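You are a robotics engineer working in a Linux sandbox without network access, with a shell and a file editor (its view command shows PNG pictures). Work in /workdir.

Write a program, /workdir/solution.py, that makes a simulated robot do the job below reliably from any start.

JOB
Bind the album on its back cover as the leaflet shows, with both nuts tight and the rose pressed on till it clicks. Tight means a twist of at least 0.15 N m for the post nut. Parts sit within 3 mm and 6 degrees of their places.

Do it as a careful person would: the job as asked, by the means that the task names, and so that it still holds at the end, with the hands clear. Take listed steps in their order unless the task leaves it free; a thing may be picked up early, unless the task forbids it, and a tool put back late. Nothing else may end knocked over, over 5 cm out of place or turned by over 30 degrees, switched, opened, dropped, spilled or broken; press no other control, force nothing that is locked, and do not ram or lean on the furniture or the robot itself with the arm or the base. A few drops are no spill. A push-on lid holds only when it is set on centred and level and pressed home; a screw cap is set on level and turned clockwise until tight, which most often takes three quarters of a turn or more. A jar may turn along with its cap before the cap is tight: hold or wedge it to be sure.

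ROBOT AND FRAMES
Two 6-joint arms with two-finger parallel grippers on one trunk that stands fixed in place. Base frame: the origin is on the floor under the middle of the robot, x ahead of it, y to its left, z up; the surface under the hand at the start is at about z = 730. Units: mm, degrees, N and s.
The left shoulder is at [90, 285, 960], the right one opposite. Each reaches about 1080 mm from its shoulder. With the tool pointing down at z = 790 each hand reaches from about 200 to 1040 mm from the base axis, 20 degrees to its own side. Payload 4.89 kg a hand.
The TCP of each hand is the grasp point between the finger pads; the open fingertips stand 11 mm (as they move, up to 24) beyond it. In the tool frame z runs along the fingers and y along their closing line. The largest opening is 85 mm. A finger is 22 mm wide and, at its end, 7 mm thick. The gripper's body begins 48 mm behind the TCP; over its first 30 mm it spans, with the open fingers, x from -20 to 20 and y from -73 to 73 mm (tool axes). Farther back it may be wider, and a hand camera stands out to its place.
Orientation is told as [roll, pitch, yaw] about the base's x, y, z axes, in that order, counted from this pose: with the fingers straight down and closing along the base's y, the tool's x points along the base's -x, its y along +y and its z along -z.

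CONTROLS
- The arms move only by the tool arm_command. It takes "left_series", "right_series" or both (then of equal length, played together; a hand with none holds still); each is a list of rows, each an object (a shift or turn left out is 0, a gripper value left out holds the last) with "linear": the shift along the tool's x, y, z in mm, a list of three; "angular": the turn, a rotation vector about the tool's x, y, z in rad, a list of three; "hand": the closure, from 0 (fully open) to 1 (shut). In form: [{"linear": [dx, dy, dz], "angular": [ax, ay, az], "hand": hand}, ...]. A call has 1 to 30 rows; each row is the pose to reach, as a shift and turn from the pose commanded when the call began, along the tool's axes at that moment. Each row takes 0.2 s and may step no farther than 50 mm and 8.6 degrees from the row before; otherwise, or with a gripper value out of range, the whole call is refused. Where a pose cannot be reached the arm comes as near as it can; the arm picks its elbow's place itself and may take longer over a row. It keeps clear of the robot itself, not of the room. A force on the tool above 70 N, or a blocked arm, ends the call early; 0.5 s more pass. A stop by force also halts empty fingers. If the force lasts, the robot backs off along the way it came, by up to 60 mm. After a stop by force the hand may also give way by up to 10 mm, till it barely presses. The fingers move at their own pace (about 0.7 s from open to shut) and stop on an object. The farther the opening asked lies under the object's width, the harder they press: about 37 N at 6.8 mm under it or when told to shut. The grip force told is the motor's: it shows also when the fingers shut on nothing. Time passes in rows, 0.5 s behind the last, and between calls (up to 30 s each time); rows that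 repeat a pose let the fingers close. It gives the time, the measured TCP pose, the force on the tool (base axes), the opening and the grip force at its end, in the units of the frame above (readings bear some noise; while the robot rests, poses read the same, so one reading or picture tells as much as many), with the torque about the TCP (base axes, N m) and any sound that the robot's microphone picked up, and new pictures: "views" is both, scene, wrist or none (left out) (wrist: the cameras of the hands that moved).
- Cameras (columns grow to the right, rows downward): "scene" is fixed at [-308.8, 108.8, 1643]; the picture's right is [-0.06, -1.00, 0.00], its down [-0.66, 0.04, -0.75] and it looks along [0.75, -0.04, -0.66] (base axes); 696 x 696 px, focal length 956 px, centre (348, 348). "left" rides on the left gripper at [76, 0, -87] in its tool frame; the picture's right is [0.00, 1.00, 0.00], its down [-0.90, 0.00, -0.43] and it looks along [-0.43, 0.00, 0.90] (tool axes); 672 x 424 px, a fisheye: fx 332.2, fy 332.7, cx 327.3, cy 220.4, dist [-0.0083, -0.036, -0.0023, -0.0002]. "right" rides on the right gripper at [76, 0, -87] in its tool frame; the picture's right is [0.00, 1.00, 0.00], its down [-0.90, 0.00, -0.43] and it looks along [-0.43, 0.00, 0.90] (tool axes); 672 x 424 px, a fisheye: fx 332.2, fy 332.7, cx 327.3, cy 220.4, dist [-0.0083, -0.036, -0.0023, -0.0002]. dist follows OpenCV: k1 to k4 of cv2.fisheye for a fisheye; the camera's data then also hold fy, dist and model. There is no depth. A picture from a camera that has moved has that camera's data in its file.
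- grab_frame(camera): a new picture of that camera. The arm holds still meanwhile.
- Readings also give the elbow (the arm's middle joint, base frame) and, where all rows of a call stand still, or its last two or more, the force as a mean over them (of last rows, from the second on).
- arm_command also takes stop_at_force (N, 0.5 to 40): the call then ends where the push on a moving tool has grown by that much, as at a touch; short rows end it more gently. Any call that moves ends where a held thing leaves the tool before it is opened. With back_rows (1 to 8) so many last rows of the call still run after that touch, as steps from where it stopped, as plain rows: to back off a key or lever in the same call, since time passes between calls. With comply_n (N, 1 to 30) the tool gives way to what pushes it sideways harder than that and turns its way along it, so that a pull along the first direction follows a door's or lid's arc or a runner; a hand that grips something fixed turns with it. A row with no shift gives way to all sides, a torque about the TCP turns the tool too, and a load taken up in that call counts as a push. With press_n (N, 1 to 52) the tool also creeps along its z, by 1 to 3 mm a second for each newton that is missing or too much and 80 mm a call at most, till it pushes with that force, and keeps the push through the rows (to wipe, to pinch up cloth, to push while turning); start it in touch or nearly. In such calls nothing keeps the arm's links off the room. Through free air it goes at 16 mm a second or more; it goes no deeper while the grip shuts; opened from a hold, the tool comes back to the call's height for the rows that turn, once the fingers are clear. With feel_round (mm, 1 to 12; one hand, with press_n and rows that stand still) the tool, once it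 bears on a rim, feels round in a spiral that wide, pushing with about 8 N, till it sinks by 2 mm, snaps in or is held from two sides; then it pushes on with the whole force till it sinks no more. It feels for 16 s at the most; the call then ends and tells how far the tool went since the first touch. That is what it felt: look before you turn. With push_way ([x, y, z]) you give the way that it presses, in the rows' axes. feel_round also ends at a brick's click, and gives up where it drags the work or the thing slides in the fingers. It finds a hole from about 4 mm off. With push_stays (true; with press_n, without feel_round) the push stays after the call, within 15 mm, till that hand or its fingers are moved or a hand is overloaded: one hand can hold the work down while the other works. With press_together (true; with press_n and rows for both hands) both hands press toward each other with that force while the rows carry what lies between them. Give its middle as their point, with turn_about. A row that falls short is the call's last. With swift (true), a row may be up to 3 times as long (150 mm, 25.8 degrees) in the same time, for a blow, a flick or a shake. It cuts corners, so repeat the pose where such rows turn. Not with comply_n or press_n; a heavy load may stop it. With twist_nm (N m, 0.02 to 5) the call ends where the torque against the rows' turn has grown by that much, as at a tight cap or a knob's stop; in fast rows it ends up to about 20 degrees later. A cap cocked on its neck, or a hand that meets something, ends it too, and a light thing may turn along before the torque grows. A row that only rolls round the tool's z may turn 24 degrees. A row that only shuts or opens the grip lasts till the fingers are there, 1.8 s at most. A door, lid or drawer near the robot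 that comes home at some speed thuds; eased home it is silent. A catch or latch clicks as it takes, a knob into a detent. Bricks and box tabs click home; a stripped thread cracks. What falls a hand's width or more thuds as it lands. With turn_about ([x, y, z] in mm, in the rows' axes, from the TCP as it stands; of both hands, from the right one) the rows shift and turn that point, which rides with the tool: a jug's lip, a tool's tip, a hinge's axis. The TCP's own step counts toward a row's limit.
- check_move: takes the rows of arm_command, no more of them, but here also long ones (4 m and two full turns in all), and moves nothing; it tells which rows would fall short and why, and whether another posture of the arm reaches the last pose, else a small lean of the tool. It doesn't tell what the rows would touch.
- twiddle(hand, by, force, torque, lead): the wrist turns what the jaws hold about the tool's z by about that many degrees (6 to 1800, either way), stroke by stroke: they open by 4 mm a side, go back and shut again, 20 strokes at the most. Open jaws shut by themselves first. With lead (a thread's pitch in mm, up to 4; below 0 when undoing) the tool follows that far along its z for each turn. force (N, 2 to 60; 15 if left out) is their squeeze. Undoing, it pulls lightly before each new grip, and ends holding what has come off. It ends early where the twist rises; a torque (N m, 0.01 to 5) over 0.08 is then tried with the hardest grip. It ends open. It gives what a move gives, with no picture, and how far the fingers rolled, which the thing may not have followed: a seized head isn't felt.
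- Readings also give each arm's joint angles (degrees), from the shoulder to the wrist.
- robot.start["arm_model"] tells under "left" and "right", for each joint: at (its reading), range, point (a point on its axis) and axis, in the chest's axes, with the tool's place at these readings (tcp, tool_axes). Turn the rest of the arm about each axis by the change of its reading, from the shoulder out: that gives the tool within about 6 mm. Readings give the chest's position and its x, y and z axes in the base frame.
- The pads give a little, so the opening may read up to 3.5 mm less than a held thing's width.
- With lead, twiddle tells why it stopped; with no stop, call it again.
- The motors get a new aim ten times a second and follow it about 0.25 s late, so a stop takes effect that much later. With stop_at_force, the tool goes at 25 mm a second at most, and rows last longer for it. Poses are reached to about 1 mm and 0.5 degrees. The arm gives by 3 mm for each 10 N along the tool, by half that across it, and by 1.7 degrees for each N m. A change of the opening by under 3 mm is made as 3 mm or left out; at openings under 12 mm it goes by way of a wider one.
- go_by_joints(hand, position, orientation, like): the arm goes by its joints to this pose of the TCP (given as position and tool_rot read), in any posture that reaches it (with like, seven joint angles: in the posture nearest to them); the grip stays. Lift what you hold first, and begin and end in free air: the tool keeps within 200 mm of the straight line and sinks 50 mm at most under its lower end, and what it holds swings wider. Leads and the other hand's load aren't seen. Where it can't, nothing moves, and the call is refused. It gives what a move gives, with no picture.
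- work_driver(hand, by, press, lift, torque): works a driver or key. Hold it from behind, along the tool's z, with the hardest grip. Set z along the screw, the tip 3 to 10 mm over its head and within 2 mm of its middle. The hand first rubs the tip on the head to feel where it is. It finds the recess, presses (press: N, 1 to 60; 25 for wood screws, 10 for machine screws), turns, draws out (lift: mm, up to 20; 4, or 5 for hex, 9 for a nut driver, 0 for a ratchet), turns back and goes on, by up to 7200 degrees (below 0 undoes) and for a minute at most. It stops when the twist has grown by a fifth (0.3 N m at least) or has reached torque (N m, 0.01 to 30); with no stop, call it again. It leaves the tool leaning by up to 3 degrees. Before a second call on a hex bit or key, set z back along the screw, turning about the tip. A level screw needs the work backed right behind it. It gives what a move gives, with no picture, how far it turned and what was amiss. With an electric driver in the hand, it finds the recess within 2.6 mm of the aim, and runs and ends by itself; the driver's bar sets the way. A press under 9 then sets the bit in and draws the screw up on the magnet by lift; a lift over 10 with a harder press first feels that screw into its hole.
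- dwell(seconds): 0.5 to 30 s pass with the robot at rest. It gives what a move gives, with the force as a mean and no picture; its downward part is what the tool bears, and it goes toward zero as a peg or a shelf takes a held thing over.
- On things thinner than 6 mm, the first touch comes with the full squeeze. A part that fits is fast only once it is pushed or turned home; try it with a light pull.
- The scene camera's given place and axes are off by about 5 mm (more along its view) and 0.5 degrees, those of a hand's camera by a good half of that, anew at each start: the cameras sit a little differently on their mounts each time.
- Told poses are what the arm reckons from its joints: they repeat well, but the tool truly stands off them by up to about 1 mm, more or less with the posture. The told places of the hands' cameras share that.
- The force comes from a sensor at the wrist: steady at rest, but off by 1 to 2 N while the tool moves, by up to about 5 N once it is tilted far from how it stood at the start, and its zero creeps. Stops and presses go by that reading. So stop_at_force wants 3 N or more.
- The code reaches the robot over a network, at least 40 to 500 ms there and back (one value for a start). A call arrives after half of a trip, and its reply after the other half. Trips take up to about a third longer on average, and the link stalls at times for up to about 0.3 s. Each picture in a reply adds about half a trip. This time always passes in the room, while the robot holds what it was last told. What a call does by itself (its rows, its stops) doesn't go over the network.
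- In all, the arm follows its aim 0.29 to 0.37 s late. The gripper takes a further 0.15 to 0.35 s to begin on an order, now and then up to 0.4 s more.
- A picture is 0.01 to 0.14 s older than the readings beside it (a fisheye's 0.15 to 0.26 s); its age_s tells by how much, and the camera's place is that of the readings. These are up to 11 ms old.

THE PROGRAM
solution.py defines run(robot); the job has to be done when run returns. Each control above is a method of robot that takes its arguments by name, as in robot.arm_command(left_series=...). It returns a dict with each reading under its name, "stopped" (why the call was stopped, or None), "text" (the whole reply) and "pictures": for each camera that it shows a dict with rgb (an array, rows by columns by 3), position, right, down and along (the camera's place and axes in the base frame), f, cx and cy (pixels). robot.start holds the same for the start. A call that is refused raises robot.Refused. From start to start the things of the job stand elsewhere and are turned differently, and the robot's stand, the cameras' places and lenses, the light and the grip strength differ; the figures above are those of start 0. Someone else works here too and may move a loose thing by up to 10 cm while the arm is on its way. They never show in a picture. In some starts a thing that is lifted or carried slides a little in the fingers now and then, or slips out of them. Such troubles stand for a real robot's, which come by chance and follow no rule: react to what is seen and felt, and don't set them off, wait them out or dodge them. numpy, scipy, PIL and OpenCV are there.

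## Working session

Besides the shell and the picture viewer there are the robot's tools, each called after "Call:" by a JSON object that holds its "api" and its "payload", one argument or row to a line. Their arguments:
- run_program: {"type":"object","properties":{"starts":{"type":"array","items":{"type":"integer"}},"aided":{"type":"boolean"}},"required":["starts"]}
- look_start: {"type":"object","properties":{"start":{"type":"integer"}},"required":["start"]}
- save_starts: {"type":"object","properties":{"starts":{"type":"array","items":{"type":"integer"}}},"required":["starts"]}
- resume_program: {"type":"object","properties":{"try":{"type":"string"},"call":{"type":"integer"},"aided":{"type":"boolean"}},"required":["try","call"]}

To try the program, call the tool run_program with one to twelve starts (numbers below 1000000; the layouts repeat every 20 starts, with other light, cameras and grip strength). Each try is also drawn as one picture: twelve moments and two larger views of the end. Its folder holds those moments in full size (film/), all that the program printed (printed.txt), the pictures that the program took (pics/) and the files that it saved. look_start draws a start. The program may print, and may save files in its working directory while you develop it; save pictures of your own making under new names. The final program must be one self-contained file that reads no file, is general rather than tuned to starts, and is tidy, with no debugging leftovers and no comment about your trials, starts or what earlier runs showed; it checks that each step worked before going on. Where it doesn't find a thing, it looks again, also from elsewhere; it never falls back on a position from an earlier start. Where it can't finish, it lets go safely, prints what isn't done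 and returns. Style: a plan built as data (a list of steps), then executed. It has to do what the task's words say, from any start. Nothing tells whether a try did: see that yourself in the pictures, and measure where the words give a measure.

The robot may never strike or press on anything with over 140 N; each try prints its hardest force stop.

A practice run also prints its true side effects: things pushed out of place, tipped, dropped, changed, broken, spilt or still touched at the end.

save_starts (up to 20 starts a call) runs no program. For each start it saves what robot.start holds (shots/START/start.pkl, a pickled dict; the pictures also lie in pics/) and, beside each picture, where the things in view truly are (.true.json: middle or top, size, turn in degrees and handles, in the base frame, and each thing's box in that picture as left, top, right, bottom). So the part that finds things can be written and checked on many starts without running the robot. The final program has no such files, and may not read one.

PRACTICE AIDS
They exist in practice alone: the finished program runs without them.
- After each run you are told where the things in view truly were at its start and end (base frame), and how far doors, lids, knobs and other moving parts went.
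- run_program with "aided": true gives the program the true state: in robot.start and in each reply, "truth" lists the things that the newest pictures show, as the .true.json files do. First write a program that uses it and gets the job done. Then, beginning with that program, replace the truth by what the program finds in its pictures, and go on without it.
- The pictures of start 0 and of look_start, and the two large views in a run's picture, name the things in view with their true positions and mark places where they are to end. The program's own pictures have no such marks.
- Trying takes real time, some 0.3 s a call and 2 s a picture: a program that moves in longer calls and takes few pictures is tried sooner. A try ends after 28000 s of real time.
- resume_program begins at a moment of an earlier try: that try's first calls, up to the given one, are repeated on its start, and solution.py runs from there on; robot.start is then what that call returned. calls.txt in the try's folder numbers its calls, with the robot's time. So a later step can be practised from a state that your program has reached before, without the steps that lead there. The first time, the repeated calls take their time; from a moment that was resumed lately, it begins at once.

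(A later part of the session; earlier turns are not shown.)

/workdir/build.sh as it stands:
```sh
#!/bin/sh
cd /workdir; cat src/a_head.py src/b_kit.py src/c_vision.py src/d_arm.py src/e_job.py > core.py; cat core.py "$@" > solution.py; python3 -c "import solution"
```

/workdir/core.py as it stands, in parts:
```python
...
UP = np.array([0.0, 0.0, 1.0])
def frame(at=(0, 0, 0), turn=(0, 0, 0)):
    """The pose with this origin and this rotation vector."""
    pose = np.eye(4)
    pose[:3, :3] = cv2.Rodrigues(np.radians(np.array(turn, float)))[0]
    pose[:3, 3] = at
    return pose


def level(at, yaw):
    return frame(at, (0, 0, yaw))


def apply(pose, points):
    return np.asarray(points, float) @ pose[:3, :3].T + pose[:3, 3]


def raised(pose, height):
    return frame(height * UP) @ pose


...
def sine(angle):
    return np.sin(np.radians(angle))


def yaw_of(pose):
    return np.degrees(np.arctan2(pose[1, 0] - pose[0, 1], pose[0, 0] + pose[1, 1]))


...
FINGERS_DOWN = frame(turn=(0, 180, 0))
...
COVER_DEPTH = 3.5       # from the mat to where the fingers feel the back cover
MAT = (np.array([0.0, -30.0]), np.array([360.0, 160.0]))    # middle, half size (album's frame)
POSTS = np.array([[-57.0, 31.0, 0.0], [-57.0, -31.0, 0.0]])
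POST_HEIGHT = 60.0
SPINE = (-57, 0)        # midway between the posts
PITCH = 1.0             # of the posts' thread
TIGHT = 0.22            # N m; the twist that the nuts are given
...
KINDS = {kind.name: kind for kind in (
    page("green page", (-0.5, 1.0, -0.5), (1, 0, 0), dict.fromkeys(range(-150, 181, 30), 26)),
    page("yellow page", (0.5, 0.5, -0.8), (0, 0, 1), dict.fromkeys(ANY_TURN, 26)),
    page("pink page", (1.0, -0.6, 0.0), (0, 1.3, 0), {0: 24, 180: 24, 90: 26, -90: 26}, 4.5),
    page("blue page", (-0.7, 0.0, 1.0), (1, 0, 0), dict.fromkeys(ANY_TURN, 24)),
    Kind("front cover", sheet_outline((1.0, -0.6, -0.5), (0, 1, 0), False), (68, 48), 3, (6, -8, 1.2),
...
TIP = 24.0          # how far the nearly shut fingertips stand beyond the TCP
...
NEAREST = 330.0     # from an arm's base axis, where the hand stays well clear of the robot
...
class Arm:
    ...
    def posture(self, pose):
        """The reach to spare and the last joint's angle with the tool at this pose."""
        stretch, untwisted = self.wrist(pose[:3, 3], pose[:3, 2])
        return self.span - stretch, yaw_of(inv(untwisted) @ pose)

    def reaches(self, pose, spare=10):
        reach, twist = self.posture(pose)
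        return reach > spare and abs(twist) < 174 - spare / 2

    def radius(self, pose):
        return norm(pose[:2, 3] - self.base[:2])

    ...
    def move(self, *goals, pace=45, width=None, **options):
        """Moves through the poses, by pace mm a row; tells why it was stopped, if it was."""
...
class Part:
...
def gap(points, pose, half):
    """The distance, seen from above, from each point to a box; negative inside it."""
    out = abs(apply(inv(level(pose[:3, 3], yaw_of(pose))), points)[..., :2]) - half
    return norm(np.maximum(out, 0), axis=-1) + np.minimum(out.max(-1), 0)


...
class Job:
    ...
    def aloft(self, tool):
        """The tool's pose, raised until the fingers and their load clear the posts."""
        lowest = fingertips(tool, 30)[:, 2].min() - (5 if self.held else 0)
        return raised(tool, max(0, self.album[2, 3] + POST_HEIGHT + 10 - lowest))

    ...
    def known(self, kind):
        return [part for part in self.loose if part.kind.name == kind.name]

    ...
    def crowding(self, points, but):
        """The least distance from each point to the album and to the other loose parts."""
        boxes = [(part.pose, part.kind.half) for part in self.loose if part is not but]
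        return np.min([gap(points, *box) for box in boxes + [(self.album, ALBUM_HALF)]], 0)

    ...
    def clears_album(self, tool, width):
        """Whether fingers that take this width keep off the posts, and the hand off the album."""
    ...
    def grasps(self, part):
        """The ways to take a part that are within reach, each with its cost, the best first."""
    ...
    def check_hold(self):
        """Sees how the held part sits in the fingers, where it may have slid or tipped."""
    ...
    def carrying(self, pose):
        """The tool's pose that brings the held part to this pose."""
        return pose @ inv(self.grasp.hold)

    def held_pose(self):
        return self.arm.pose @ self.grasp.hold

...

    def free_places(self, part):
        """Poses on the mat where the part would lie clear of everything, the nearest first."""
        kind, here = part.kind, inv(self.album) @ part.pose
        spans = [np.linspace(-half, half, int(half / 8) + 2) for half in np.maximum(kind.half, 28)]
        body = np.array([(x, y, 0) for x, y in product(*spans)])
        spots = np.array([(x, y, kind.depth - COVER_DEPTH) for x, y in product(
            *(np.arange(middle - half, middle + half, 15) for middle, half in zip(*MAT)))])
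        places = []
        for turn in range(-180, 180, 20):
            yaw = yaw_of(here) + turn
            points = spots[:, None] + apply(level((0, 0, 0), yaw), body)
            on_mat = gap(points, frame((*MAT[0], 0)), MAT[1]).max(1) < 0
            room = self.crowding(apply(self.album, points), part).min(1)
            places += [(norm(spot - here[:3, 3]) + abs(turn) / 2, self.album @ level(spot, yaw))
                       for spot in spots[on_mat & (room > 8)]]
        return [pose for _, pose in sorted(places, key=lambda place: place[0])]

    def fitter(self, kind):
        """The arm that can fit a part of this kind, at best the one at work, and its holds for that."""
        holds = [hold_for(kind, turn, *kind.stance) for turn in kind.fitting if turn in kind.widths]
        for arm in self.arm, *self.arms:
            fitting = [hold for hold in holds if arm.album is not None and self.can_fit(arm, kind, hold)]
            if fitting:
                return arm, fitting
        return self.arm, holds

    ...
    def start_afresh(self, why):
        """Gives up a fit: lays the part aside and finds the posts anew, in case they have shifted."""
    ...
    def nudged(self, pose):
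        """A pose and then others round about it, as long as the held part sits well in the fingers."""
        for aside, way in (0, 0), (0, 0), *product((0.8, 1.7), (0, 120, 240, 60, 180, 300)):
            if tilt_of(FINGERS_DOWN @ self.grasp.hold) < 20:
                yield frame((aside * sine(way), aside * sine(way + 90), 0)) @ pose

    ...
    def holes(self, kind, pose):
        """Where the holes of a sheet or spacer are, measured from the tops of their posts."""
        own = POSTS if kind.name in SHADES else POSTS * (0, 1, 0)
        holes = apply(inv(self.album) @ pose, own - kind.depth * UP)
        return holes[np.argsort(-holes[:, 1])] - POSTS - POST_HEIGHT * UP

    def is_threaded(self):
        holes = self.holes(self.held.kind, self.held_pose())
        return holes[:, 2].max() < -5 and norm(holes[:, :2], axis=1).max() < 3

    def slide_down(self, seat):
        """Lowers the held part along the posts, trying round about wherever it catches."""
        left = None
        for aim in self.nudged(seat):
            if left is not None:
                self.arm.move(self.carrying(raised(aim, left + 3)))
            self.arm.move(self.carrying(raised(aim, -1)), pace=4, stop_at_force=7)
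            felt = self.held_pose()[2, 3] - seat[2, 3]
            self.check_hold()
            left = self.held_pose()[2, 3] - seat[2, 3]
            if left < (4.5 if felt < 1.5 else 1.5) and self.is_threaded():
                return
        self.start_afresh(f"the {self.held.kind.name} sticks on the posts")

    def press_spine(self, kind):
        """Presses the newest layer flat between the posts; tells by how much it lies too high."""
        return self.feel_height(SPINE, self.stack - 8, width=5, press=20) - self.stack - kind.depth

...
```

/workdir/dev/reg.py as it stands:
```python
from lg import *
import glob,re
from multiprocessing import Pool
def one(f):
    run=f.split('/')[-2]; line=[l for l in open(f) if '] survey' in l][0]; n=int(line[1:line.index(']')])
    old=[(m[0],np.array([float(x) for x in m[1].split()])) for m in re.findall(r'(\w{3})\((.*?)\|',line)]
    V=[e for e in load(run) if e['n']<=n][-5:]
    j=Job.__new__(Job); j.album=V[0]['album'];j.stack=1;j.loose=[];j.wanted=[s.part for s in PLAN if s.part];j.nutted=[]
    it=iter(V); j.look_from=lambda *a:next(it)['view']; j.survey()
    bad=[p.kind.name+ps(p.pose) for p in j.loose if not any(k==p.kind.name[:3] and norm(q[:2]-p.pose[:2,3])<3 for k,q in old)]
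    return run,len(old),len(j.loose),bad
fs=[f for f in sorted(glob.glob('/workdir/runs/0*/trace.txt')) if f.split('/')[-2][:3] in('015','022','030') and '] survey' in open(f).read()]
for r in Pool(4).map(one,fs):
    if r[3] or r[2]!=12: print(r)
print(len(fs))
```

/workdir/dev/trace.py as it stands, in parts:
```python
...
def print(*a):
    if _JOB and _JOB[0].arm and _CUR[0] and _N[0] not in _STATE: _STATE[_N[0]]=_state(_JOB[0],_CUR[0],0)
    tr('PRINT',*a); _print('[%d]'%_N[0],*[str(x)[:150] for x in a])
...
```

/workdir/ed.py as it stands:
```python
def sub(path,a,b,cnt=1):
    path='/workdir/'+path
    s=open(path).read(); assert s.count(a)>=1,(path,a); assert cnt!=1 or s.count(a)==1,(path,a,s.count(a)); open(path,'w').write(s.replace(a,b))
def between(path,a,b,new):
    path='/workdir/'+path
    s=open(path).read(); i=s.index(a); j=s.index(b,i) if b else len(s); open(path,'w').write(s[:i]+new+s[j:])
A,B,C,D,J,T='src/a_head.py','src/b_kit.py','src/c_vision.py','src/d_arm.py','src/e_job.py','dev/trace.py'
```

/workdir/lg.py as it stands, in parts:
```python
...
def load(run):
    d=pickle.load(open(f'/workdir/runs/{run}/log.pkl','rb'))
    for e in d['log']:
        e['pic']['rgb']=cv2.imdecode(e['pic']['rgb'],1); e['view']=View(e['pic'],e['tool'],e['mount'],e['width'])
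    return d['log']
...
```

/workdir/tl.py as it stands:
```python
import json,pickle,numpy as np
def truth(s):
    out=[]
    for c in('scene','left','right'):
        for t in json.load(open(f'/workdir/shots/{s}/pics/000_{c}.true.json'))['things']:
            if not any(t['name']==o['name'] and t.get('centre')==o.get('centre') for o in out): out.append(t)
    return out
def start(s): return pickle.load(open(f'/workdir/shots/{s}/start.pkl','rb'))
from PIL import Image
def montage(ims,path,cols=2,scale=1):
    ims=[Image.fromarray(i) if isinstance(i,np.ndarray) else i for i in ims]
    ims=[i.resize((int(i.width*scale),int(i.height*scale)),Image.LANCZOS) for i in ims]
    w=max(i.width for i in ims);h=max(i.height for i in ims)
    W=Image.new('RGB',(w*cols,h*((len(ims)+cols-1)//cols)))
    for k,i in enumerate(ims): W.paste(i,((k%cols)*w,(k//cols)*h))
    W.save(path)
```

```bash
cd /workdir && cat > /tmp/e.py <<'E'
from ed import *
sub(B,'''POST_HEIGHT = 60.0
''','''POST_HEIGHT = 60.0
SHOULDER = 48.0         # the height at which the posts widen under their thread
''')
between(J,"    def slide_down(self, seat):","    def press_spine(",'''    def hole_height(self):
        """How high over the stack the held part's holes are."""
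        return self.holes(self.held.kind, self.held_pose())[:, 2].mean() + POST_HEIGHT - self.stack

    def circle_past(self, seat, snag):
        """Works the held part past a snag, so high over its seat, in small circles; tells if it got by."""
        shifts = [(1.5 * sine(way), 1.5 * sine(way + 90), max(0, snag + 1.5 - way / 160))
                  for way in range(0, 1081, 60)]
        shifts.append(shifts[-1] * UP)
        self.arm.move(*(self.carrying(frame(shift) @ seat) for shift in shifts), pace=4, stop_at_force=7)
        self.check_hold()
        return self.hole_height() < max(snag - 1.5, 3)

    def slide_down(self, seat):
        """Lowers the held part along the posts, circling where they widen and wherever it catches."""
        snag = SHOULDER - self.stack
        for aim in self.nudged(seat):
            if self.circle_past(aim, snag):
                self.arm.move(self.carrying(raised(aim, -1)), pace=4, stop_at_force=7)
                felt = self.held_pose()[2, 3] - seat[2, 3]
                self.check_hold()
                if self.held_pose()[2, 3] - seat[2, 3] < (4.5 if felt < 1.5 else 1.5) and self.is_threaded():
                    return
            snag = self.hole_height()
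            self.arm.move(self.carrying(raised(aim, snag + 3.5)), pace=4)
        self.start_afresh(f"the {self.held.kind.name} sticks on the posts")

''')
between(J,"    def free_places(self, part):","    def fitter(",'''    def free_places(self, part):
        """Poses where the part would lie clear of everything: the nearest first, those off the mat last."""
        kind, here = part.kind, inv(self.album) @ part.pose
        spans = [np.linspace(-half, half, int(half / 8) + 2) for half in np.maximum(kind.half, 28)]
        body = np.array([(x, y, 0) for x, y in product(*spans)])
        spots = np.array([(x, y, kind.depth - COVER_DEPTH) for x, y in product(
            *(np.arange(middle - half, middle + half, 15) for middle, half in zip(*MAT)))])
        places = []
        for turn in range(-180, 180, 20):
            yaw = yaw_of(here) + turn
            points = spots[:, None] + apply(level((0, 0, 0), yaw), body)
            overhang = gap(points, frame((*MAT[0], 0)), MAT[1]).max(1)
            room = self.crowding(apply(self.album, points), part).min(1)
            costs = norm(spots - here[:3, 3], axis=1) + abs(turn) / 2 + 1000 * (overhang > 0)
            free = (overhang < 0.6 * min(kind.half)) & (room > 8)
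            places += [(cost, self.album @ level(spot, yaw)) for cost, spot in zip(costs[free], spots[free])]
        return [pose for _, pose in sorted(places, key=lambda place: place[0])]

''')
E
./py /tmp/e.py; ./build.sh; cat > dev/room.py <<'E'
import pickle,types,glob,json
from lg import *
from tl import truth
NAME={'green album page':'green page','yellow album page':'yellow page','pink album page':'pink page','blue album page':'blue page','spine spacer':'spacer','front cover':'front cover','post nut':'nut','cover rose':'rose'}
AL={5:(450,-530,-90),6:(450,-530,-90),14:(450,-430,-90),18:(500,-480,-90)}
for n in range(20):
    s=pickle.load(open(f'shots/{n}/start.pkl','rb')); j=Job(types.SimpleNamespace(start=s)); T=truth(n)
    b=[t for t in T if t['name']=='back cover']
    x,y,yaw=(*b[0]['centre'][:2],b[0]['yaw']) if b else AL[n]
    j.album=level((x,y,739.5),yaw)
    for a in j.arms: a.album=j.album if a.posture(raised(j.album,TIP)@FINGERS_DOWN)[0]>40 else None
    j.arm=j.arms[0]
    for t in T:
        if t['name'] in NAME:
            k=KINDS[NAME[t['name']]]; j.loose.append(Part(k,level((*t['centre'][:2],736+k.depth),t['yaw'])))
    kind=KINDS['green page']; part=j.known(kind)[0]; j.seat=frame((0,0,3))
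    _,g=min(j.grasps(part),key=lambda o:o[0]); j.arm=arm=g.arm; j.held=part; j.grasp=g
    taker,holds=j.fitter(kind); c=[0,0]
    for place in j.free_places(part):
        tool,again=j.carrying(place),place@inv(holds)
        if (min(arm.radius(place),taker.radius(place))>NEAREST and arm.reaches(tool) and arm.reaches(j.aloft(tool)) and any(taker.reaches(p,35) and j.clears_album(p,50) for p in again)):
            pts=apply(inv(j.album)@place,[(a*68,b*48,0) for a in(-1,1) for b in(-1,1)])
            c[int(gap(pts,frame((*MAT[0],0)),MAT[1]).max()>0)]+=1
    print(n,len(j.loose),arm.side,'direct' if g.direct else 'relay',c)
E
./py dev/room.py | paste - - - -
```

```text
0 12 left direct [0, 26]	1 12 right direct [29, 20]	2 12 right direct [160, 135]	3 12 right direct [81, 107]
4 12 right direct [64, 109]	5 12 right direct [10, 71]	6 12 right direct [14, 85]	7 12 right relay [43, 144]
8 12 right direct [18, 84]	9 12 right direct [16, 58]	10 12 right direct [22, 6]	11 12 right direct [42, 112]
12 12 left direct [12, 98]	13 12 right direct [16, 25]	14 12 right direct [16, 92]	15 12 right direct [16, 85]
16 12 right direct [16, 95]	17 12 right direct [16, 82]	18 12 right direct [24, 80]	19 12 right direct [10, 37]
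```

```bash
cd /workdir && ./build.sh && awk 'length>110' solution.py | head; wc -l solution.py src_048/solution_clean.py; diff solution.py src_048/solution_clean.py | head -150; ls
```

```text
  1585 solution.py
  1570 src_048/solution_clean.py
  3155 total
83d82
< SHOULDER = 48.0         # the height at which the posts widen under their thread
132c131
<              line((64, 48), (-38, 48), tint), line((-40.5, -46), (-40.5, 46), pale)]
---
>              line((64, 48), (-38, 48), tint), line((-40, -46), (-40, 46), pale)]
141c140
<                      line((-40.5, -46), (-40.5, 46), LIGHT))
---
>                      line((-40, -46), (-40, 46), LIGHT))
1130c1129
<         """Poses where the part would lie clear of everything: the nearest first, those off the mat last."""
---
>         """Poses on the mat where the part would lie clear of everything, the nearest first."""
1140c1139
<             overhang = gap(points, frame((*MAT[0], 0)), MAT[1]).max(1)
---
>             on_mat = gap(points, frame((*MAT[0], 0)), MAT[1]).max(1) < 0
1142,1144c1141,1142
<             costs = norm(spots - here[:3, 3], axis=1) + abs(turn) / 2 + 1000 * (overhang > 0)
<             free = (overhang < 0.6 * min(kind.half)) & (room > 8)
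<             places += [(cost, self.album @ level(spot, yaw)) for cost, spot in zip(costs[free], spots[free])]
---
>             places += [(norm(spot - here[:3, 3]) + abs(turn) / 2, self.album @ level(spot, yaw))
>                        for spot in spots[on_mat & (room > 8)]]
1383,1395d1380
<     def hole_height(self):
<         """How high over the stack the held part's holes are."""
<         return self.holes(self.held.kind, self.held_pose())[:, 2].mean() + POST_HEIGHT - self.stack
< 
<     def circle_past(self, seat, snag):
<         """Works the held part past a snag, so high over its seat, in small circles; tells if it got by."""
<         shifts = [(1.5 * sine(way), 1.5 * sine(way + 90), max(0, snag + 1.5 - way / 160))
<                   for way in range(0, 1081, 60)]
<         shifts.append(shifts[-1] * UP)
<         self.arm.move(*(self.carrying(frame(shift) @ seat) for shift in shifts), pace=4, stop_at_force=7)
<         self.check_hold()
<         return self.hole_height() < max(snag - 1.5, 3)
< 
1397,1398c1382,1383
<         """Lowers the held part along the posts, circling where they widen and wherever it catches."""
<         snag = SHOULDER - self.stack
---
>         """Lowers the held part along the posts, trying round about wherever it catches."""
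>         left = None
1400,1407c1385,1392
<             if self.circle_past(aim, snag):
<                 self.arm.move(self.carrying(raised(aim, -1)), pace=4, stop_at_force=7)
<                 felt = self.held_pose()[2, 3] - seat[2, 3]
<                 self.check_hold()
<                 if self.held_pose()[2, 3] - seat[2, 3] < (4.5 if felt < 1.5 else 1.5) and self.is_threaded():
<                     return
<             snag = self.hole_height()
<             self.arm.move(self.carrying(raised(aim, snag + 3.5)), pace=4)
---
>             if left is not None:
>                 self.arm.move(self.carrying(raised(aim, left + 3)))
>             self.arm.move(self.carrying(raised(aim, -1)), pace=4, stop_at_force=7)
>             felt = self.held_pose()[2, 3] - seat[2, 3]
>             self.check_hold()
>             left = self.held_pose()[2, 3] - seat[2, 3]
>             if left < (4.5 if felt < 1.5 else 1.5) and self.is_threaded():
>                 return
build.sh
cam0.py
core.py
dev
ed.py
lg.py
mkstate.py
pics
py
runs
shots
solution.py
src
src_022
src_027
src_032
src_039
src_044
src_048
start0
tl.py
tr
v
w
```

```bash
cd /workdir && time ./py dev/reg.py 2>&1 | tail -10
```

```text
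Traceback (most recent call last):
  File "/workdir/dev/reg.py", line 13, in <module>
    for r in Pool(4).map(one,fs):
             ~~~~~~~~~~~^^^^^^^^
FileNotFoundError: [Errno 2] No such file or directory: '/workdir/runs/015_start51/log.pkl'
real	0m17.833s
user	0m32.212s
sys	0m2.232s
```

```bash
cd /workdir && cat dev/reg.py; cat build.sh; ls runs | wc -l; ls runs | tail -30; ls runs/015_start51; df -h . | tail -1
```

```text
from lg import *
import glob,re
from multiprocessing import Pool
def one(f):
    run=f.split('/')[-2]; line=[l for l in open(f) if '] survey' in l][0]; n=int(line[1:line.index(']')])
    old=[(m[0],np.array([float(x) for x in m[1].split()])) for m in re.findall(r'(\w{3})\((.*?)\|',line)]
    V=[e for e in load(run) if e['n']<=n][-5:]
    j=Job.__new__(Job); j.album=V[0]['album'];j.stack=1;j.loose=[];j.wanted=[s.part for s in PLAN if s.part];j.nutted=[]
    it=iter(V); j.look_from=lambda *a:next(it)['view']; j.survey()
    bad=[p.kind.name+ps(p.pose) for p in j.loose if not any(k==p.kind.name[:3] and norm(q[:2]-p.pose[:2,3])<3 for k,q in old)]
    return run,len(old),len(j.loose),bad
fs=[f for f in sorted(glob.glob('/workdir/runs/0*/trace.txt')) if f.split('/')[-2][:3] in('015','022','030') and '] survey' in open(f).read()]
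for r in Pool(4).map(one,fs):
    if r[3] or r[2]!=12: print(r)
print(len(fs))
#!/bin/sh
cd /workdir; cat src/a_head.py src/b_kit.py src/c_vision.py src/d_arm.py src/e_job.py > core.py; cat core.py "$@" > solution.py; python3 -c "import solution"
167
044_start136
044_start137
044_start138
044_start139
045_start131
045_start132
046_start132
047_start132
048_start140
048_start141
048_start142
048_start143
048_start144
048_start145
048_start146
048_start147
048_start148
048_start149
049_start150
049_start151
049_start152
049_start153
049_start154
049_start155
049_start156
049_start157
049_start158
049_start159
051_start149
051_start151
calls.txt
film.png
printed.txt
solution.py
trace.txt
/dev/vda        252G  4.3G   77G   6% /
```

```bash
cd /workdir && sed -n 1,420p solution.py
```

```text
"""Binds the post-bound album: stacks the sheets and spacers on the back cover's
posts, screws both nuts tight and presses the rose onto the front cover.

Units are mm, degrees and N. A pose is a 4 x 4 matrix in the base frame. A part's
own frame lies in the middle of its top face, with x away from the album's spine.
"""
from collections import namedtuple
from dataclasses import dataclass, replace
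from itertools import product

import cv2
import numpy as np
from numpy.linalg import inv, norm
from scipy import fft, ndimage
from scipy.spatial.transform import Rotation


class Trouble(Exception):
    """A step did not go as it should."""


# ---------------------------------------------------------------- geometry

UP = np.array([0.0, 0.0, 1.0])


def frame(at=(0, 0, 0), turn=(0, 0, 0)):
    """The pose with this origin and this rotation vector."""
    pose = np.eye(4)
    pose[:3, :3] = cv2.Rodrigues(np.radians(np.array(turn, float)))[0]
    pose[:3, 3] = at
    return pose


def level(at, yaw):
    return frame(at, (0, 0, yaw))


def apply(pose, points):
    return np.asarray(points, float) @ pose[:3, :3].T + pose[:3, 3]


def raised(pose, height):
    return frame(height * UP) @ pose


def unit(vectors):
    return vectors / norm(vectors, axis=-1, keepdims=True)


def sine(angle):
    return np.sin(np.radians(angle))


def yaw_of(pose):
    return np.degrees(np.arctan2(pose[1, 0] - pose[0, 1], pose[0, 0] + pose[1, 1]))


def tilt_of(pose):
    return np.degrees(np.arccos(np.clip(pose[2, 2], -1, 1)))


def turn_of(pose):
    return Rotation.from_matrix(pose[:3, :3]).as_rotvec(degrees=True)


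def apart(a, b):
    """Horizontal distance between two poses."""
    return norm(a[:2, 3] - b[:2, 3])


FINGERS_DOWN = frame(turn=(0, 180, 0))


# ---------------------------------------------------------------- the kit

MAT_TOP = 736.0
MAT_DEPTH = 6.0
COVER_DEPTH = 3.5       # from the mat to where the fingers feel the back cover
MAT = (np.array([0.0, -30.0]), np.array([360.0, 160.0]))    # middle, half size (album's frame)
POSTS = np.array([[-57.0, 31.0, 0.0], [-57.0, -31.0, 0.0]])
POST_HEIGHT = 60.0
SHOULDER = 48.0         # the height at which the posts widen under their thread
SPINE = (-57, 0)        # midway between the posts
PITCH = 1.0             # of the posts' thread
TIGHT = 0.22            # N m; the twist that the nuts are given
STUD_HEIGHT = 5.0

# Mixes of red, green and blue that fall where an edge is crossed outward.
WARM = (1.0, 0.0, -0.4)
LIGHT = (0.45, 0.45, 0.45)
CREAM = (0.5, 0.7, -0.5)
BROWN = (1.0, 0.0, -1.0)

# signed tells whether the mixes are sure to fall outward, rather than rise.
Outline = namedtuple("Outline", "points normals mixes groups faint signed")


def outline(*edges, faint=()):
    """Gathers the samples of some edges; bright light may wipe out the faint ones."""
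    rows = [row + (group, group >= len(edges))
            for group, edge in enumerate((*edges, *faint)) for row in edge]
    return Outline(*(np.array(column) for column in zip(*rows)), signed=True)


def line(start, end, mix, step=3):
    """Samples of a straight edge whose outside lies to the right."""
    start, run = np.array(start + (0,), float), np.subtract(end + (0,), start + (0,))
    count = int(norm(run) / step)
    return [(start + run * (k + 0.5) / count, np.cross(unit(run), UP), mix) for k in range(count)]


def arc(middle, radius, mix, angles=range(0, 360, 18)):
    """Samples of a round edge; a negative radius makes it a hole."""
    ways = [level((0, 0, 0), angle)[:3, 0] for angle in angles]
    return [(middle + radius * way, way, mix) for way in ways]


def petal(start, tip, end):
    """Samples of a third of an ellipse through three points of a petal's rim."""
    middle = np.add(start, end) - tip
    axes = np.array([tip - middle, np.subtract(end, start) / np.sqrt(3), UP])
    return [(middle + way @ axes, unit(np.cross(np.cross(UP, way) @ axes, UP)), mix)
            for _, way, mix in arc(middle, 1, CREAM, range(-60, 61, 12))]


def sheet_outline(tint, pale, photo):
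    """tint falls from a sheet's paper to what it lies on, pale from its spine and photo to the paper."""
    spine = (line((-42, 48), (-64, 48), WARM) + line((-68, 44), (-68, -44), WARM)
             + line((-64, -48), (-42, -48), WARM))
    paper = [line((-38, -48), (64, -48), tint), line((68, -44), (68, 44), tint),
             line((64, 48), (-38, 48), tint), line((-40.5, -46), (-40.5, 46), pale)]
    if photo:
        paper.append(line((18, -35), (60, -35), pale) + line((62, -33), (62, 33), pale)
                     + line((60, 35), (18, 35), pale))
    return outline(spine, *(arc(post, -3.5, WARM) for post in POSTS), faint=paper)


BACK_COVER = outline(line((-38, -48), (48, -48), BROWN), line((68, -28), (68, 28), BROWN),
                     line((48, 48), (-38, 48), BROWN), line((-68, 28), (-68, -28), WARM),
                     line((-40.5, -46), (-40.5, 46), LIGHT))
HOLDERS = outline(line((-76.4, -32), (-76.4, -55), WARM) + line((-75, -56.4), (-52, -56.4), WARM),
                  line((52, -56.4), (75, -56.4), WARM) + line((76.4, -55), (76.4, -32), WARM),
                  line((76.4, 32), (76.4, 55), WARM) + line((75, 56.4), (52, 56.4), WARM),
                  line((-52, 56.4), (-75, 56.4), WARM) + line((-76.4, 55), (-76.4, 32), WARM))
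SPACER = outline(line((10, -45), (10, 45), WARM) + line((8, 48), (-8, 48), WARM, 2),
                 line((-10, 45), (-10, -45), WARM) + line((-8, -48), (8, -48), WARM, 2),
                 arc((0, 31, 0), -3.5, WARM), arc((0, -31, 0), -3.5, WARM))
NUT = outline(arc((0, 0, 0), 10.7, WARM, range(0, 360, 10)), arc((0, 0, 0), -3.1, WARM))
NUT_UNDERSIDE = outline(arc((0, 0, 0), 10.7, WARM, range(0, 360, 10)), arc((0, 0, 3), -3.1, WARM))
ROSE = outline(petal((0.0, 17.0, -1.5), (-8.5, 17.3, 0.4), (-11.1, 12.0, 0.1))
               + petal((11.6, 13.5, -1.1), (8.2, 16.7, 1.2), (3.7, 16.6, 1.7))
               + petal((15.9, 0.6, -1.7), (16.6, 7.3, 1.0), (12.6, 9.5, 2.0))
               + petal((8.6, -14.2, 0.0), (14.7, -10.7, 1.6), (15.2, -6.6, 0.5))
               + petal((-4.9, -14.0, -1.0), (-0.6, -17.2, 1.4), (3.2, -14.9, 1.1))
               + petal((-14.8, -7.0, 0.6), (-13.0, -11.7, 0.8), (-9.0, -14.0, 1.1))
               + petal((-16.2, 6.8, 0.4), (-19.2, 1.7, 0.5), (-17.7, -2.6, 1.2)))


Body = namedtuple("Body", "points belt tilts")


def round_body(rims, belt, tilts):
    """A body with rims (radius, height) that is widest at belt and may lie overturned at tilts."""
    points = [point for radius, z in rims for point, _, _ in arc((0, 0, z), radius, None)]
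    return Body(np.array(points), belt * UP, tilts)


@dataclass(frozen=True, eq=False)
class Kind:
    """What is known about one kind of part."""
    name: str
    outline: Outline
    half: tuple         # half of its length and width
    depth: float        # from its frame down to its underside
    grip: tuple         # where the fingertips go
    widths: dict        # the grip's width for each turn of the hand about that point
    fitting: tuple      # the turns in which it can be put on the album
    repeat: int = 360   # the turn after which it looks the same
    guises: tuple = ()  # rotations that a first match of its outline may overlook
    waist: float = 0    # how far along y from the grip its handle is widest
    body: Body = None   # the round shape of a small part, which may roll over
    stance: tuple = (0, 0, 0)   # the hand's shift, roll and lean in the grip that is wanted

    @property
    def small(self):
        """Too small for a picture to tell its height and tilt well."""
        return self.body is not None

    def turns(self, reach):
        """The range of turns worth trying when its own is known to within reach."""
        return (-reach, reach + 1) if self.repeat > 1 else (0, 1)


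def page(name, tint, pale, widths, waist=0):
    return Kind(name, sheet_outline(tint, pale, True), (68, 48), 2, (2, 0, 1.2), widths, (0, 15, -15),
                waist=waist)


ANY_TURN = tuple(range(-165, 181, 15))
KINDS = {kind.name: kind for kind in (
    page("green page", (-0.5, 1.0, -0.5), (1, 0, 0), dict.fromkeys(range(-150, 181, 30), 26)),
    page("yellow page", (0.5, 0.5, -0.8), (0, 0, 1), dict.fromkeys(ANY_TURN, 26)),
    page("pink page", (1.0, -0.6, 0.0), (0, 1.3, 0), {0: 24, 180: 24, 90: 26, -90: 26}, 4.5),
    page("blue page", (-0.7, 0.0, 1.0), (1, 0, 0), dict.fromkeys(ANY_TURN, 24)),
    Kind("front cover", sheet_outline((1.0, -0.6, -0.5), (0, 1, 0), False), (68, 48), 3, (6, -8, 1.2),
         {0: 20, 180: 20, 90: 44, -90: 44}, (0,)),
    Kind("spacer", SPACER, (10, 48), 9, (0, 0, -7.5), {90: 20, -90: 20}, (90, -90), 180,
         guises=((0, 20, 0), (0, -20, 0))),
    Kind("nut", NUT, (11, 11), 12, (0, 0, -9.5), dict.fromkeys(ANY_TURN, 22), ANY_TURN, 1,
         body=round_body(((11, 0), (11, -9), (6, -12)), -4.5, (90, 180))),
    Kind("rose", ROSE, (18, 18), 11, (0, 0, -9), dict.fromkeys(ANY_TURN, 31), ANY_TURN,
         guises=tuple((0, 0, 360 * k / 7) for k in range(1, 7)),
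         body=round_body(((7, 8), (17.5, 1), (7, -11)), -1, (0, 45, 90, 135, 180))),
)}
# A spacer that shows its underside is darker than some pages; it is taken by one end to be turned over.
OVERTURNED_SPACER = replace(KINDS["spacer"], outline=SPACER._replace(signed=False), stance=(36, 0, 48))

# The colour of each sheet's paper, measured against its cream spine.
SHADES = {"back cover": (1, 0.75, 0.67), "front cover": (1, 0.43, 0.6), "green page": (0.6, 1, 0.63),
          "yellow page": (1, 1, 0.6), "pink page": (1, 0.77, 1), "blue page": (0.38, 0.65, 1)}

# ---------------------------------------------------------------- seeing

WHITE = 242     # a pixel this bright in all colours is over-exposed


def told_pose(picture):
    axes = np.column_stack([picture["right"], picture["down"], picture["along"]])
    return frame(picture["position"], Rotation.from_matrix(axes).as_rotvec(degrees=True))


def finger_hulls(width):
    """Corner points, in the tool's frame, of convex bodies that enclose the fingers."""
    pad = width / 2
    tip = np.sqrt(57.2 ** 2 - (pad - 6) ** 2) - 33
    bodies = [[(12, pad - 0.5, pad + 9, tip + 1), (14, pad - 0.5, pad + 19, tip - 40)],
              [(20, pad - 2, pad + 32, tip - 36), (20, min(pad, 10), 73, -70)]]
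    return [np.array([(x, side * y, z) for half, inner, outer, z in body
                      for x in (-half, half) for y in (inner, outer)])
            for body in bodies for side in (-1, 1)]


class View:
    """A picture, the pose of its camera and a mask of where it shows the room."""

    def __init__(self, picture, tool=None, mount=None, width=None):
        self.picture, self.tool = picture, tool
        self.rgb = picture["rgb"].astype(np.float32)
        self.pose = told_pose(picture) if tool is None else tool @ mount
        self.clear = np.zeros(self.rgb.shape[:2], np.uint8)
        self.clear[3:-3, 3:-3] = 1
        if tool is not None:
            rows, columns = np.indices(self.clear.shape)
            self.clear[np.hypot(columns - picture["cx"], rows - picture["cy"]) > 0.96 * picture["f"]] = 0
            for hull in finger_hulls(width):
                corners = self.project(apply(tool, hull)).round().astype(np.int32)
                cv2.fillConvexPoly(self.clear, cv2.convexHull(corners), 0)

    def project(self, points, pose=None):
        pose, lens = self.pose if pose is None else pose, self.picture
        local = (points - pose[:3, 3]) @ pose[:3, :3]
        if lens.get("model") == "fisheye":
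            radius = np.maximum(norm(local[..., :2], axis=-1), 1e-9)
            angle = np.arctan2(radius, local[..., 2])
            scale = angle * np.polyval([*lens["dist"][::-1], 1], np.minimum(angle, 1.2) ** 2) / radius
        else:
            scale = 1 / np.maximum(local[..., 2], 1)
        focal = lens["f"], lens.get("fy", lens["f"])
        return local[..., :2] * scale[..., None] * focal + (lens["cx"], lens["cy"])

    def spot(self, pixel, height):
        """Roughly where a hand camera's ray through a pixel comes down to this height."""
        x, y = np.degrees((pixel - (self.picture["cx"], self.picture["cy"])) / self.picture["f"])
        ray = (self.pose @ frame(turn=(-y, x, 0)))[:3, 2]
        return self.pose[:3, 3] + ray * (height - self.pose[2, 3]) / min(ray[2], -0.01)

    def colours(self, pixels):
        return cv2.remap(self.rgb, pixels.astype(np.float32), None, cv2.INTER_CUBIC)

    def sample(self, points):
        """The colours at those of some points that the picture shows."""
        pixels = self.project(points)
        return self.colours(pixels[None])[0][self.shows(pixels)].clip(1)

    def shows(self, pixels):
        spot = np.clip(pixels.round(), 0, np.array(self.clear.shape[::-1]) - 1).astype(int)
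        return self.clear[spot[..., 1], spot[..., 0]] > 0


def slopes(views, plane, half, cell):
    """The colour gradient, as x + iy, on a grid in a plane; steep views count the most."""
    steps = [np.arange(-int(h / cell), int(h / cell) + 1) * cell for h in half]
    x, y = np.meshgrid(*steps)
    points = apply(plane, np.dstack([x, y, 0 * x]))
    total, weights = 0, 1e-9
    for view in views:
        pixels = view.project(points)
        image = cv2.GaussianBlur(view.colours(pixels), (0, 0), 0.7)
        steepness = np.maximum(unit(view.pose[:3, 3] - points) @ plane[:3, 2], 0)
        weight = (ndimage.binary_erosion(view.shows(pixels), iterations=2) * steepness ** 12)[..., None]
        total = total + weight * (np.gradient(image, axis=1) + 1j * np.gradient(image, axis=0))
        weights = weights + weight
    return total / weights


def search(shape, views, plane, reach, turns, count):
    """The poses in a plane, within reach of its origin, where an outline matches best."""
    size = norm(shape.points[:, :2], axis=1).max()
    cell = 1 + size / 45
    gradient = slopes(views, plane, np.add(reach, size + 3 * cell), cell)
    rows, columns = gradient.shape[:2]
    padded = fft.next_fast_len(rows), fft.next_fast_len(columns)
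    mixes, mix_of = np.unique(shape.mixes, axis=0, return_inverse=True)
    fields = np.moveaxis(gradient @ mixes.T, 2, 0)
    power = 1 if shape.signed else 2
    spectra = fft.fft2((-fields / (abs(fields) + 6)).astype(np.complex64) ** power, padded)
    best, best_turn = np.zeros((rows, columns)), np.zeros((rows, columns))
    for turn in np.arange(*turns, np.degrees(2 * cell / size)):
        turned = level((0, 0, 0), turn)
        spots = (apply(turned, shape.points) / cell).round().astype(int)
        stencil = np.zeros(spectra.shape, np.complex64)
        np.add.at(stencil, (mix_of.ravel(), spots[:, 1], spots[:, 0]),
                  (apply(turned, shape.normals) @ (1, 1j, 0)) ** power)
        score = fft.ifft2((spectra * fft.fft2(stencil).conj()).sum(0)).real[:rows, :columns]
        best_turn[score > best] = turn
        best = np.maximum(best, score)
    y, x = (np.indices(best.shape) - np.array([rows // 2, columns // 2])[:, None, None]) * cell
    best[(abs(x) > reach[0]) | (abs(y) > reach[1])] = 0
    peaks = (best == ndimage.maximum_filter(best, 7)) & (best > 0.12 * len(shape.points))
    ranked = sorted(zip(-best[peaks], x[peaks], y[peaks], best_turn[peaks]))
    return [plane @ level((px, py, 0), turn) for _, px, py, turn in ranked[:count]]


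Edges = namedtuple("Edges", "pixels normals weights brighter shown")


def find_edges(shape, view, pose, reach):
    """Looks across each sample of an outline for its edge, up to reach pixels away."""
    pixels = view.project(apply(pose, shape.points))
    along = unit(view.project(apply(pose, shape.points + 0.1 * np.cross(UP, shape.normals))) - pixels)
    outward = view.project(apply(pose, shape.points + 0.1 * shape.normals)) - pixels
    normals = unit(outward - along * (outward * along).sum(1, keepdims=True))
    offsets = np.arange(-reach - 1.5, reach + 1.6, 0.5)
    across = pixels[:, None] + normals[:, None] * offsets[:, None]
    colours = sum(view.colours(across + side * along[:, None]) for side in (-1, 0, 1)) / 3
    drops = (colours[:, :-4] + colours[:, 1:-3] - colours[:, 3:-1] - colours[:, 4:]) / 3
    fall = (drops * shape.mixes[:, None]).sum(2)
    if not shape.signed:
        fall = np.maximum(fall, -0.3 * fall)
    before, here, after = fall[:, :-2], fall[:, 1:-1], fall[:, 2:]
    offsets = offsets[3:-3]
    strength = here * (here >= before) * (here > after) * view.shows(across[:, 3:-3])
    best = np.arange(len(pixels)), np.argmax(strength * np.exp(-0.5 * (offsets / reach) ** 2), 1)
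    bend = np.minimum((before - 2 * here + after)[best], -1e-6)
    offset = offsets[best[1]] + np.clip(0.25 * (before - after)[best] / bend, -0.5, 0.5)
    shown = view.shows(pixels) & ~(shape.faint & (colours.min((1, 2)) > WHITE))
    return Edges(pixels + normals * offset[:, None], normals,
                 shown * np.clip((strength[best] - 3) / 10, 0, 1),
                 np.tanh(drops[:, 1:-1][best].mean(1) / 20), shown)


def misfit(edges, pixels, glare):
    """How far, in pixels, the edges lie from the outline; glare widens what is bright."""
    return ((pixels - edges.pixels) * edges.normals).sum(1) + glare * edges.brighter


def adjust(residuals, values, slack, weights, tolerance):
    """Robust least squares; slack is the spread expected of each value."""
    for _ in range(4):
        errors = residuals(values)
        slope = np.array([(residuals(values + step) - errors) * 1e3
                          for step in 1e-3 * np.eye(len(values))])
        trusted = slope * 5 * weights / (1 + (errors / tolerance) ** 2) ** 2
        values = values - np.linalg.solve(trusted @ slope.T + np.diag(slack ** -2.0),
                                          trusted @ errors + values / slack ** 2)
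    return values


Sighting = namedtuple("Sighting", "pose support")


def support_of(shape, edges, errors):
    """The share of an outline that the pictures bear out; a missing side counts heavily."""
    shown = np.array([e.shown for e in edges])
    borne = (np.array([e.weights for e in edges]) > 0.1) & (abs(errors).reshape(shown.shape) < 1.1)
    if shown.any(0).mean() < 0.4:
        return 0.0
    seen, hits = (np.bincount(shape.groups, mask.sum(0)) for mask in (shown, borne))
    return min(hits.sum() / seen.sum(), 0.45 + min(hits[seen > 15] / seen[seen > 15], default=1))


def fit(shape, views, guess, lift, lean, reaches=(8, 4, 2, 2)):
    """Fits an outline's pose to the pictures; its height and tilt may be off by lift and lean."""
    values = np.zeros(7)
    for reach in reaches:
        edges = [find_edges(shape, view, guess @ frame(values[:3], values[3:6]), reach)
                 for view in views]

        def residuals(v):
            points = apply(guess @ frame(v[:3], v[3:6]), shape.points)
            return np.concatenate([misfit(e, view.project(points), v[6])
                                   for e, view in zip(edges, views)])

        weights = np.concatenate([e.weights for e in edges]) * (2 / reach) ** 2
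        values = adjust(residuals, values, np.array([9, 9, lift, lean, lean, 5, 0.1]), weights, reach / 2)
    return Sighting(guess @ frame(values[:3], values[3:6]), support_of(shape, edges, residuals(values)))


def sheet_at(pose, views):
    """The name of the sheet that has the colour seen at this pose; None if it is all white."""
    paper = [(x, y, 0) for x in range(-37, 14, 2) for y in range(-44, 45, 2) if np.hypot(x - 2, y) > 15]
    spine = [(x, y, 0) for x in (-50, -47) for y in range(-42, 43, 6)]
    shades = []
    for view in views:
        spots, eye = np.array(paper), apply(inv(pose), view.pose[:3, 3])
        spots = spots[norm((spots + (eye - spots) * 9 / eye[2])[:, :2] - (2, 0), axis=1) > 15]
        seen, cream = view.sample(apply(pose, spots)), view.sample(apply(pose, spine))
        if len(cream):
            shades += list(seen[seen.min(1) < WHITE] / np.median(cream, 0))
```

```bash
cd /workdir && sed -i "s/in('015','022','030') and/in('015','022','030') and os.path.exists(f.replace('trace.txt','log.pkl')) and/; s/^import glob,re/import glob,re,os/" dev/reg.py && time ./py dev/reg.py 2>&1 | tail -10; ls runs/*/log.pkl | wc -l
```

```text
9
62
real	0m34.289s
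user	0m59.945s
sys	0m2.911s
```

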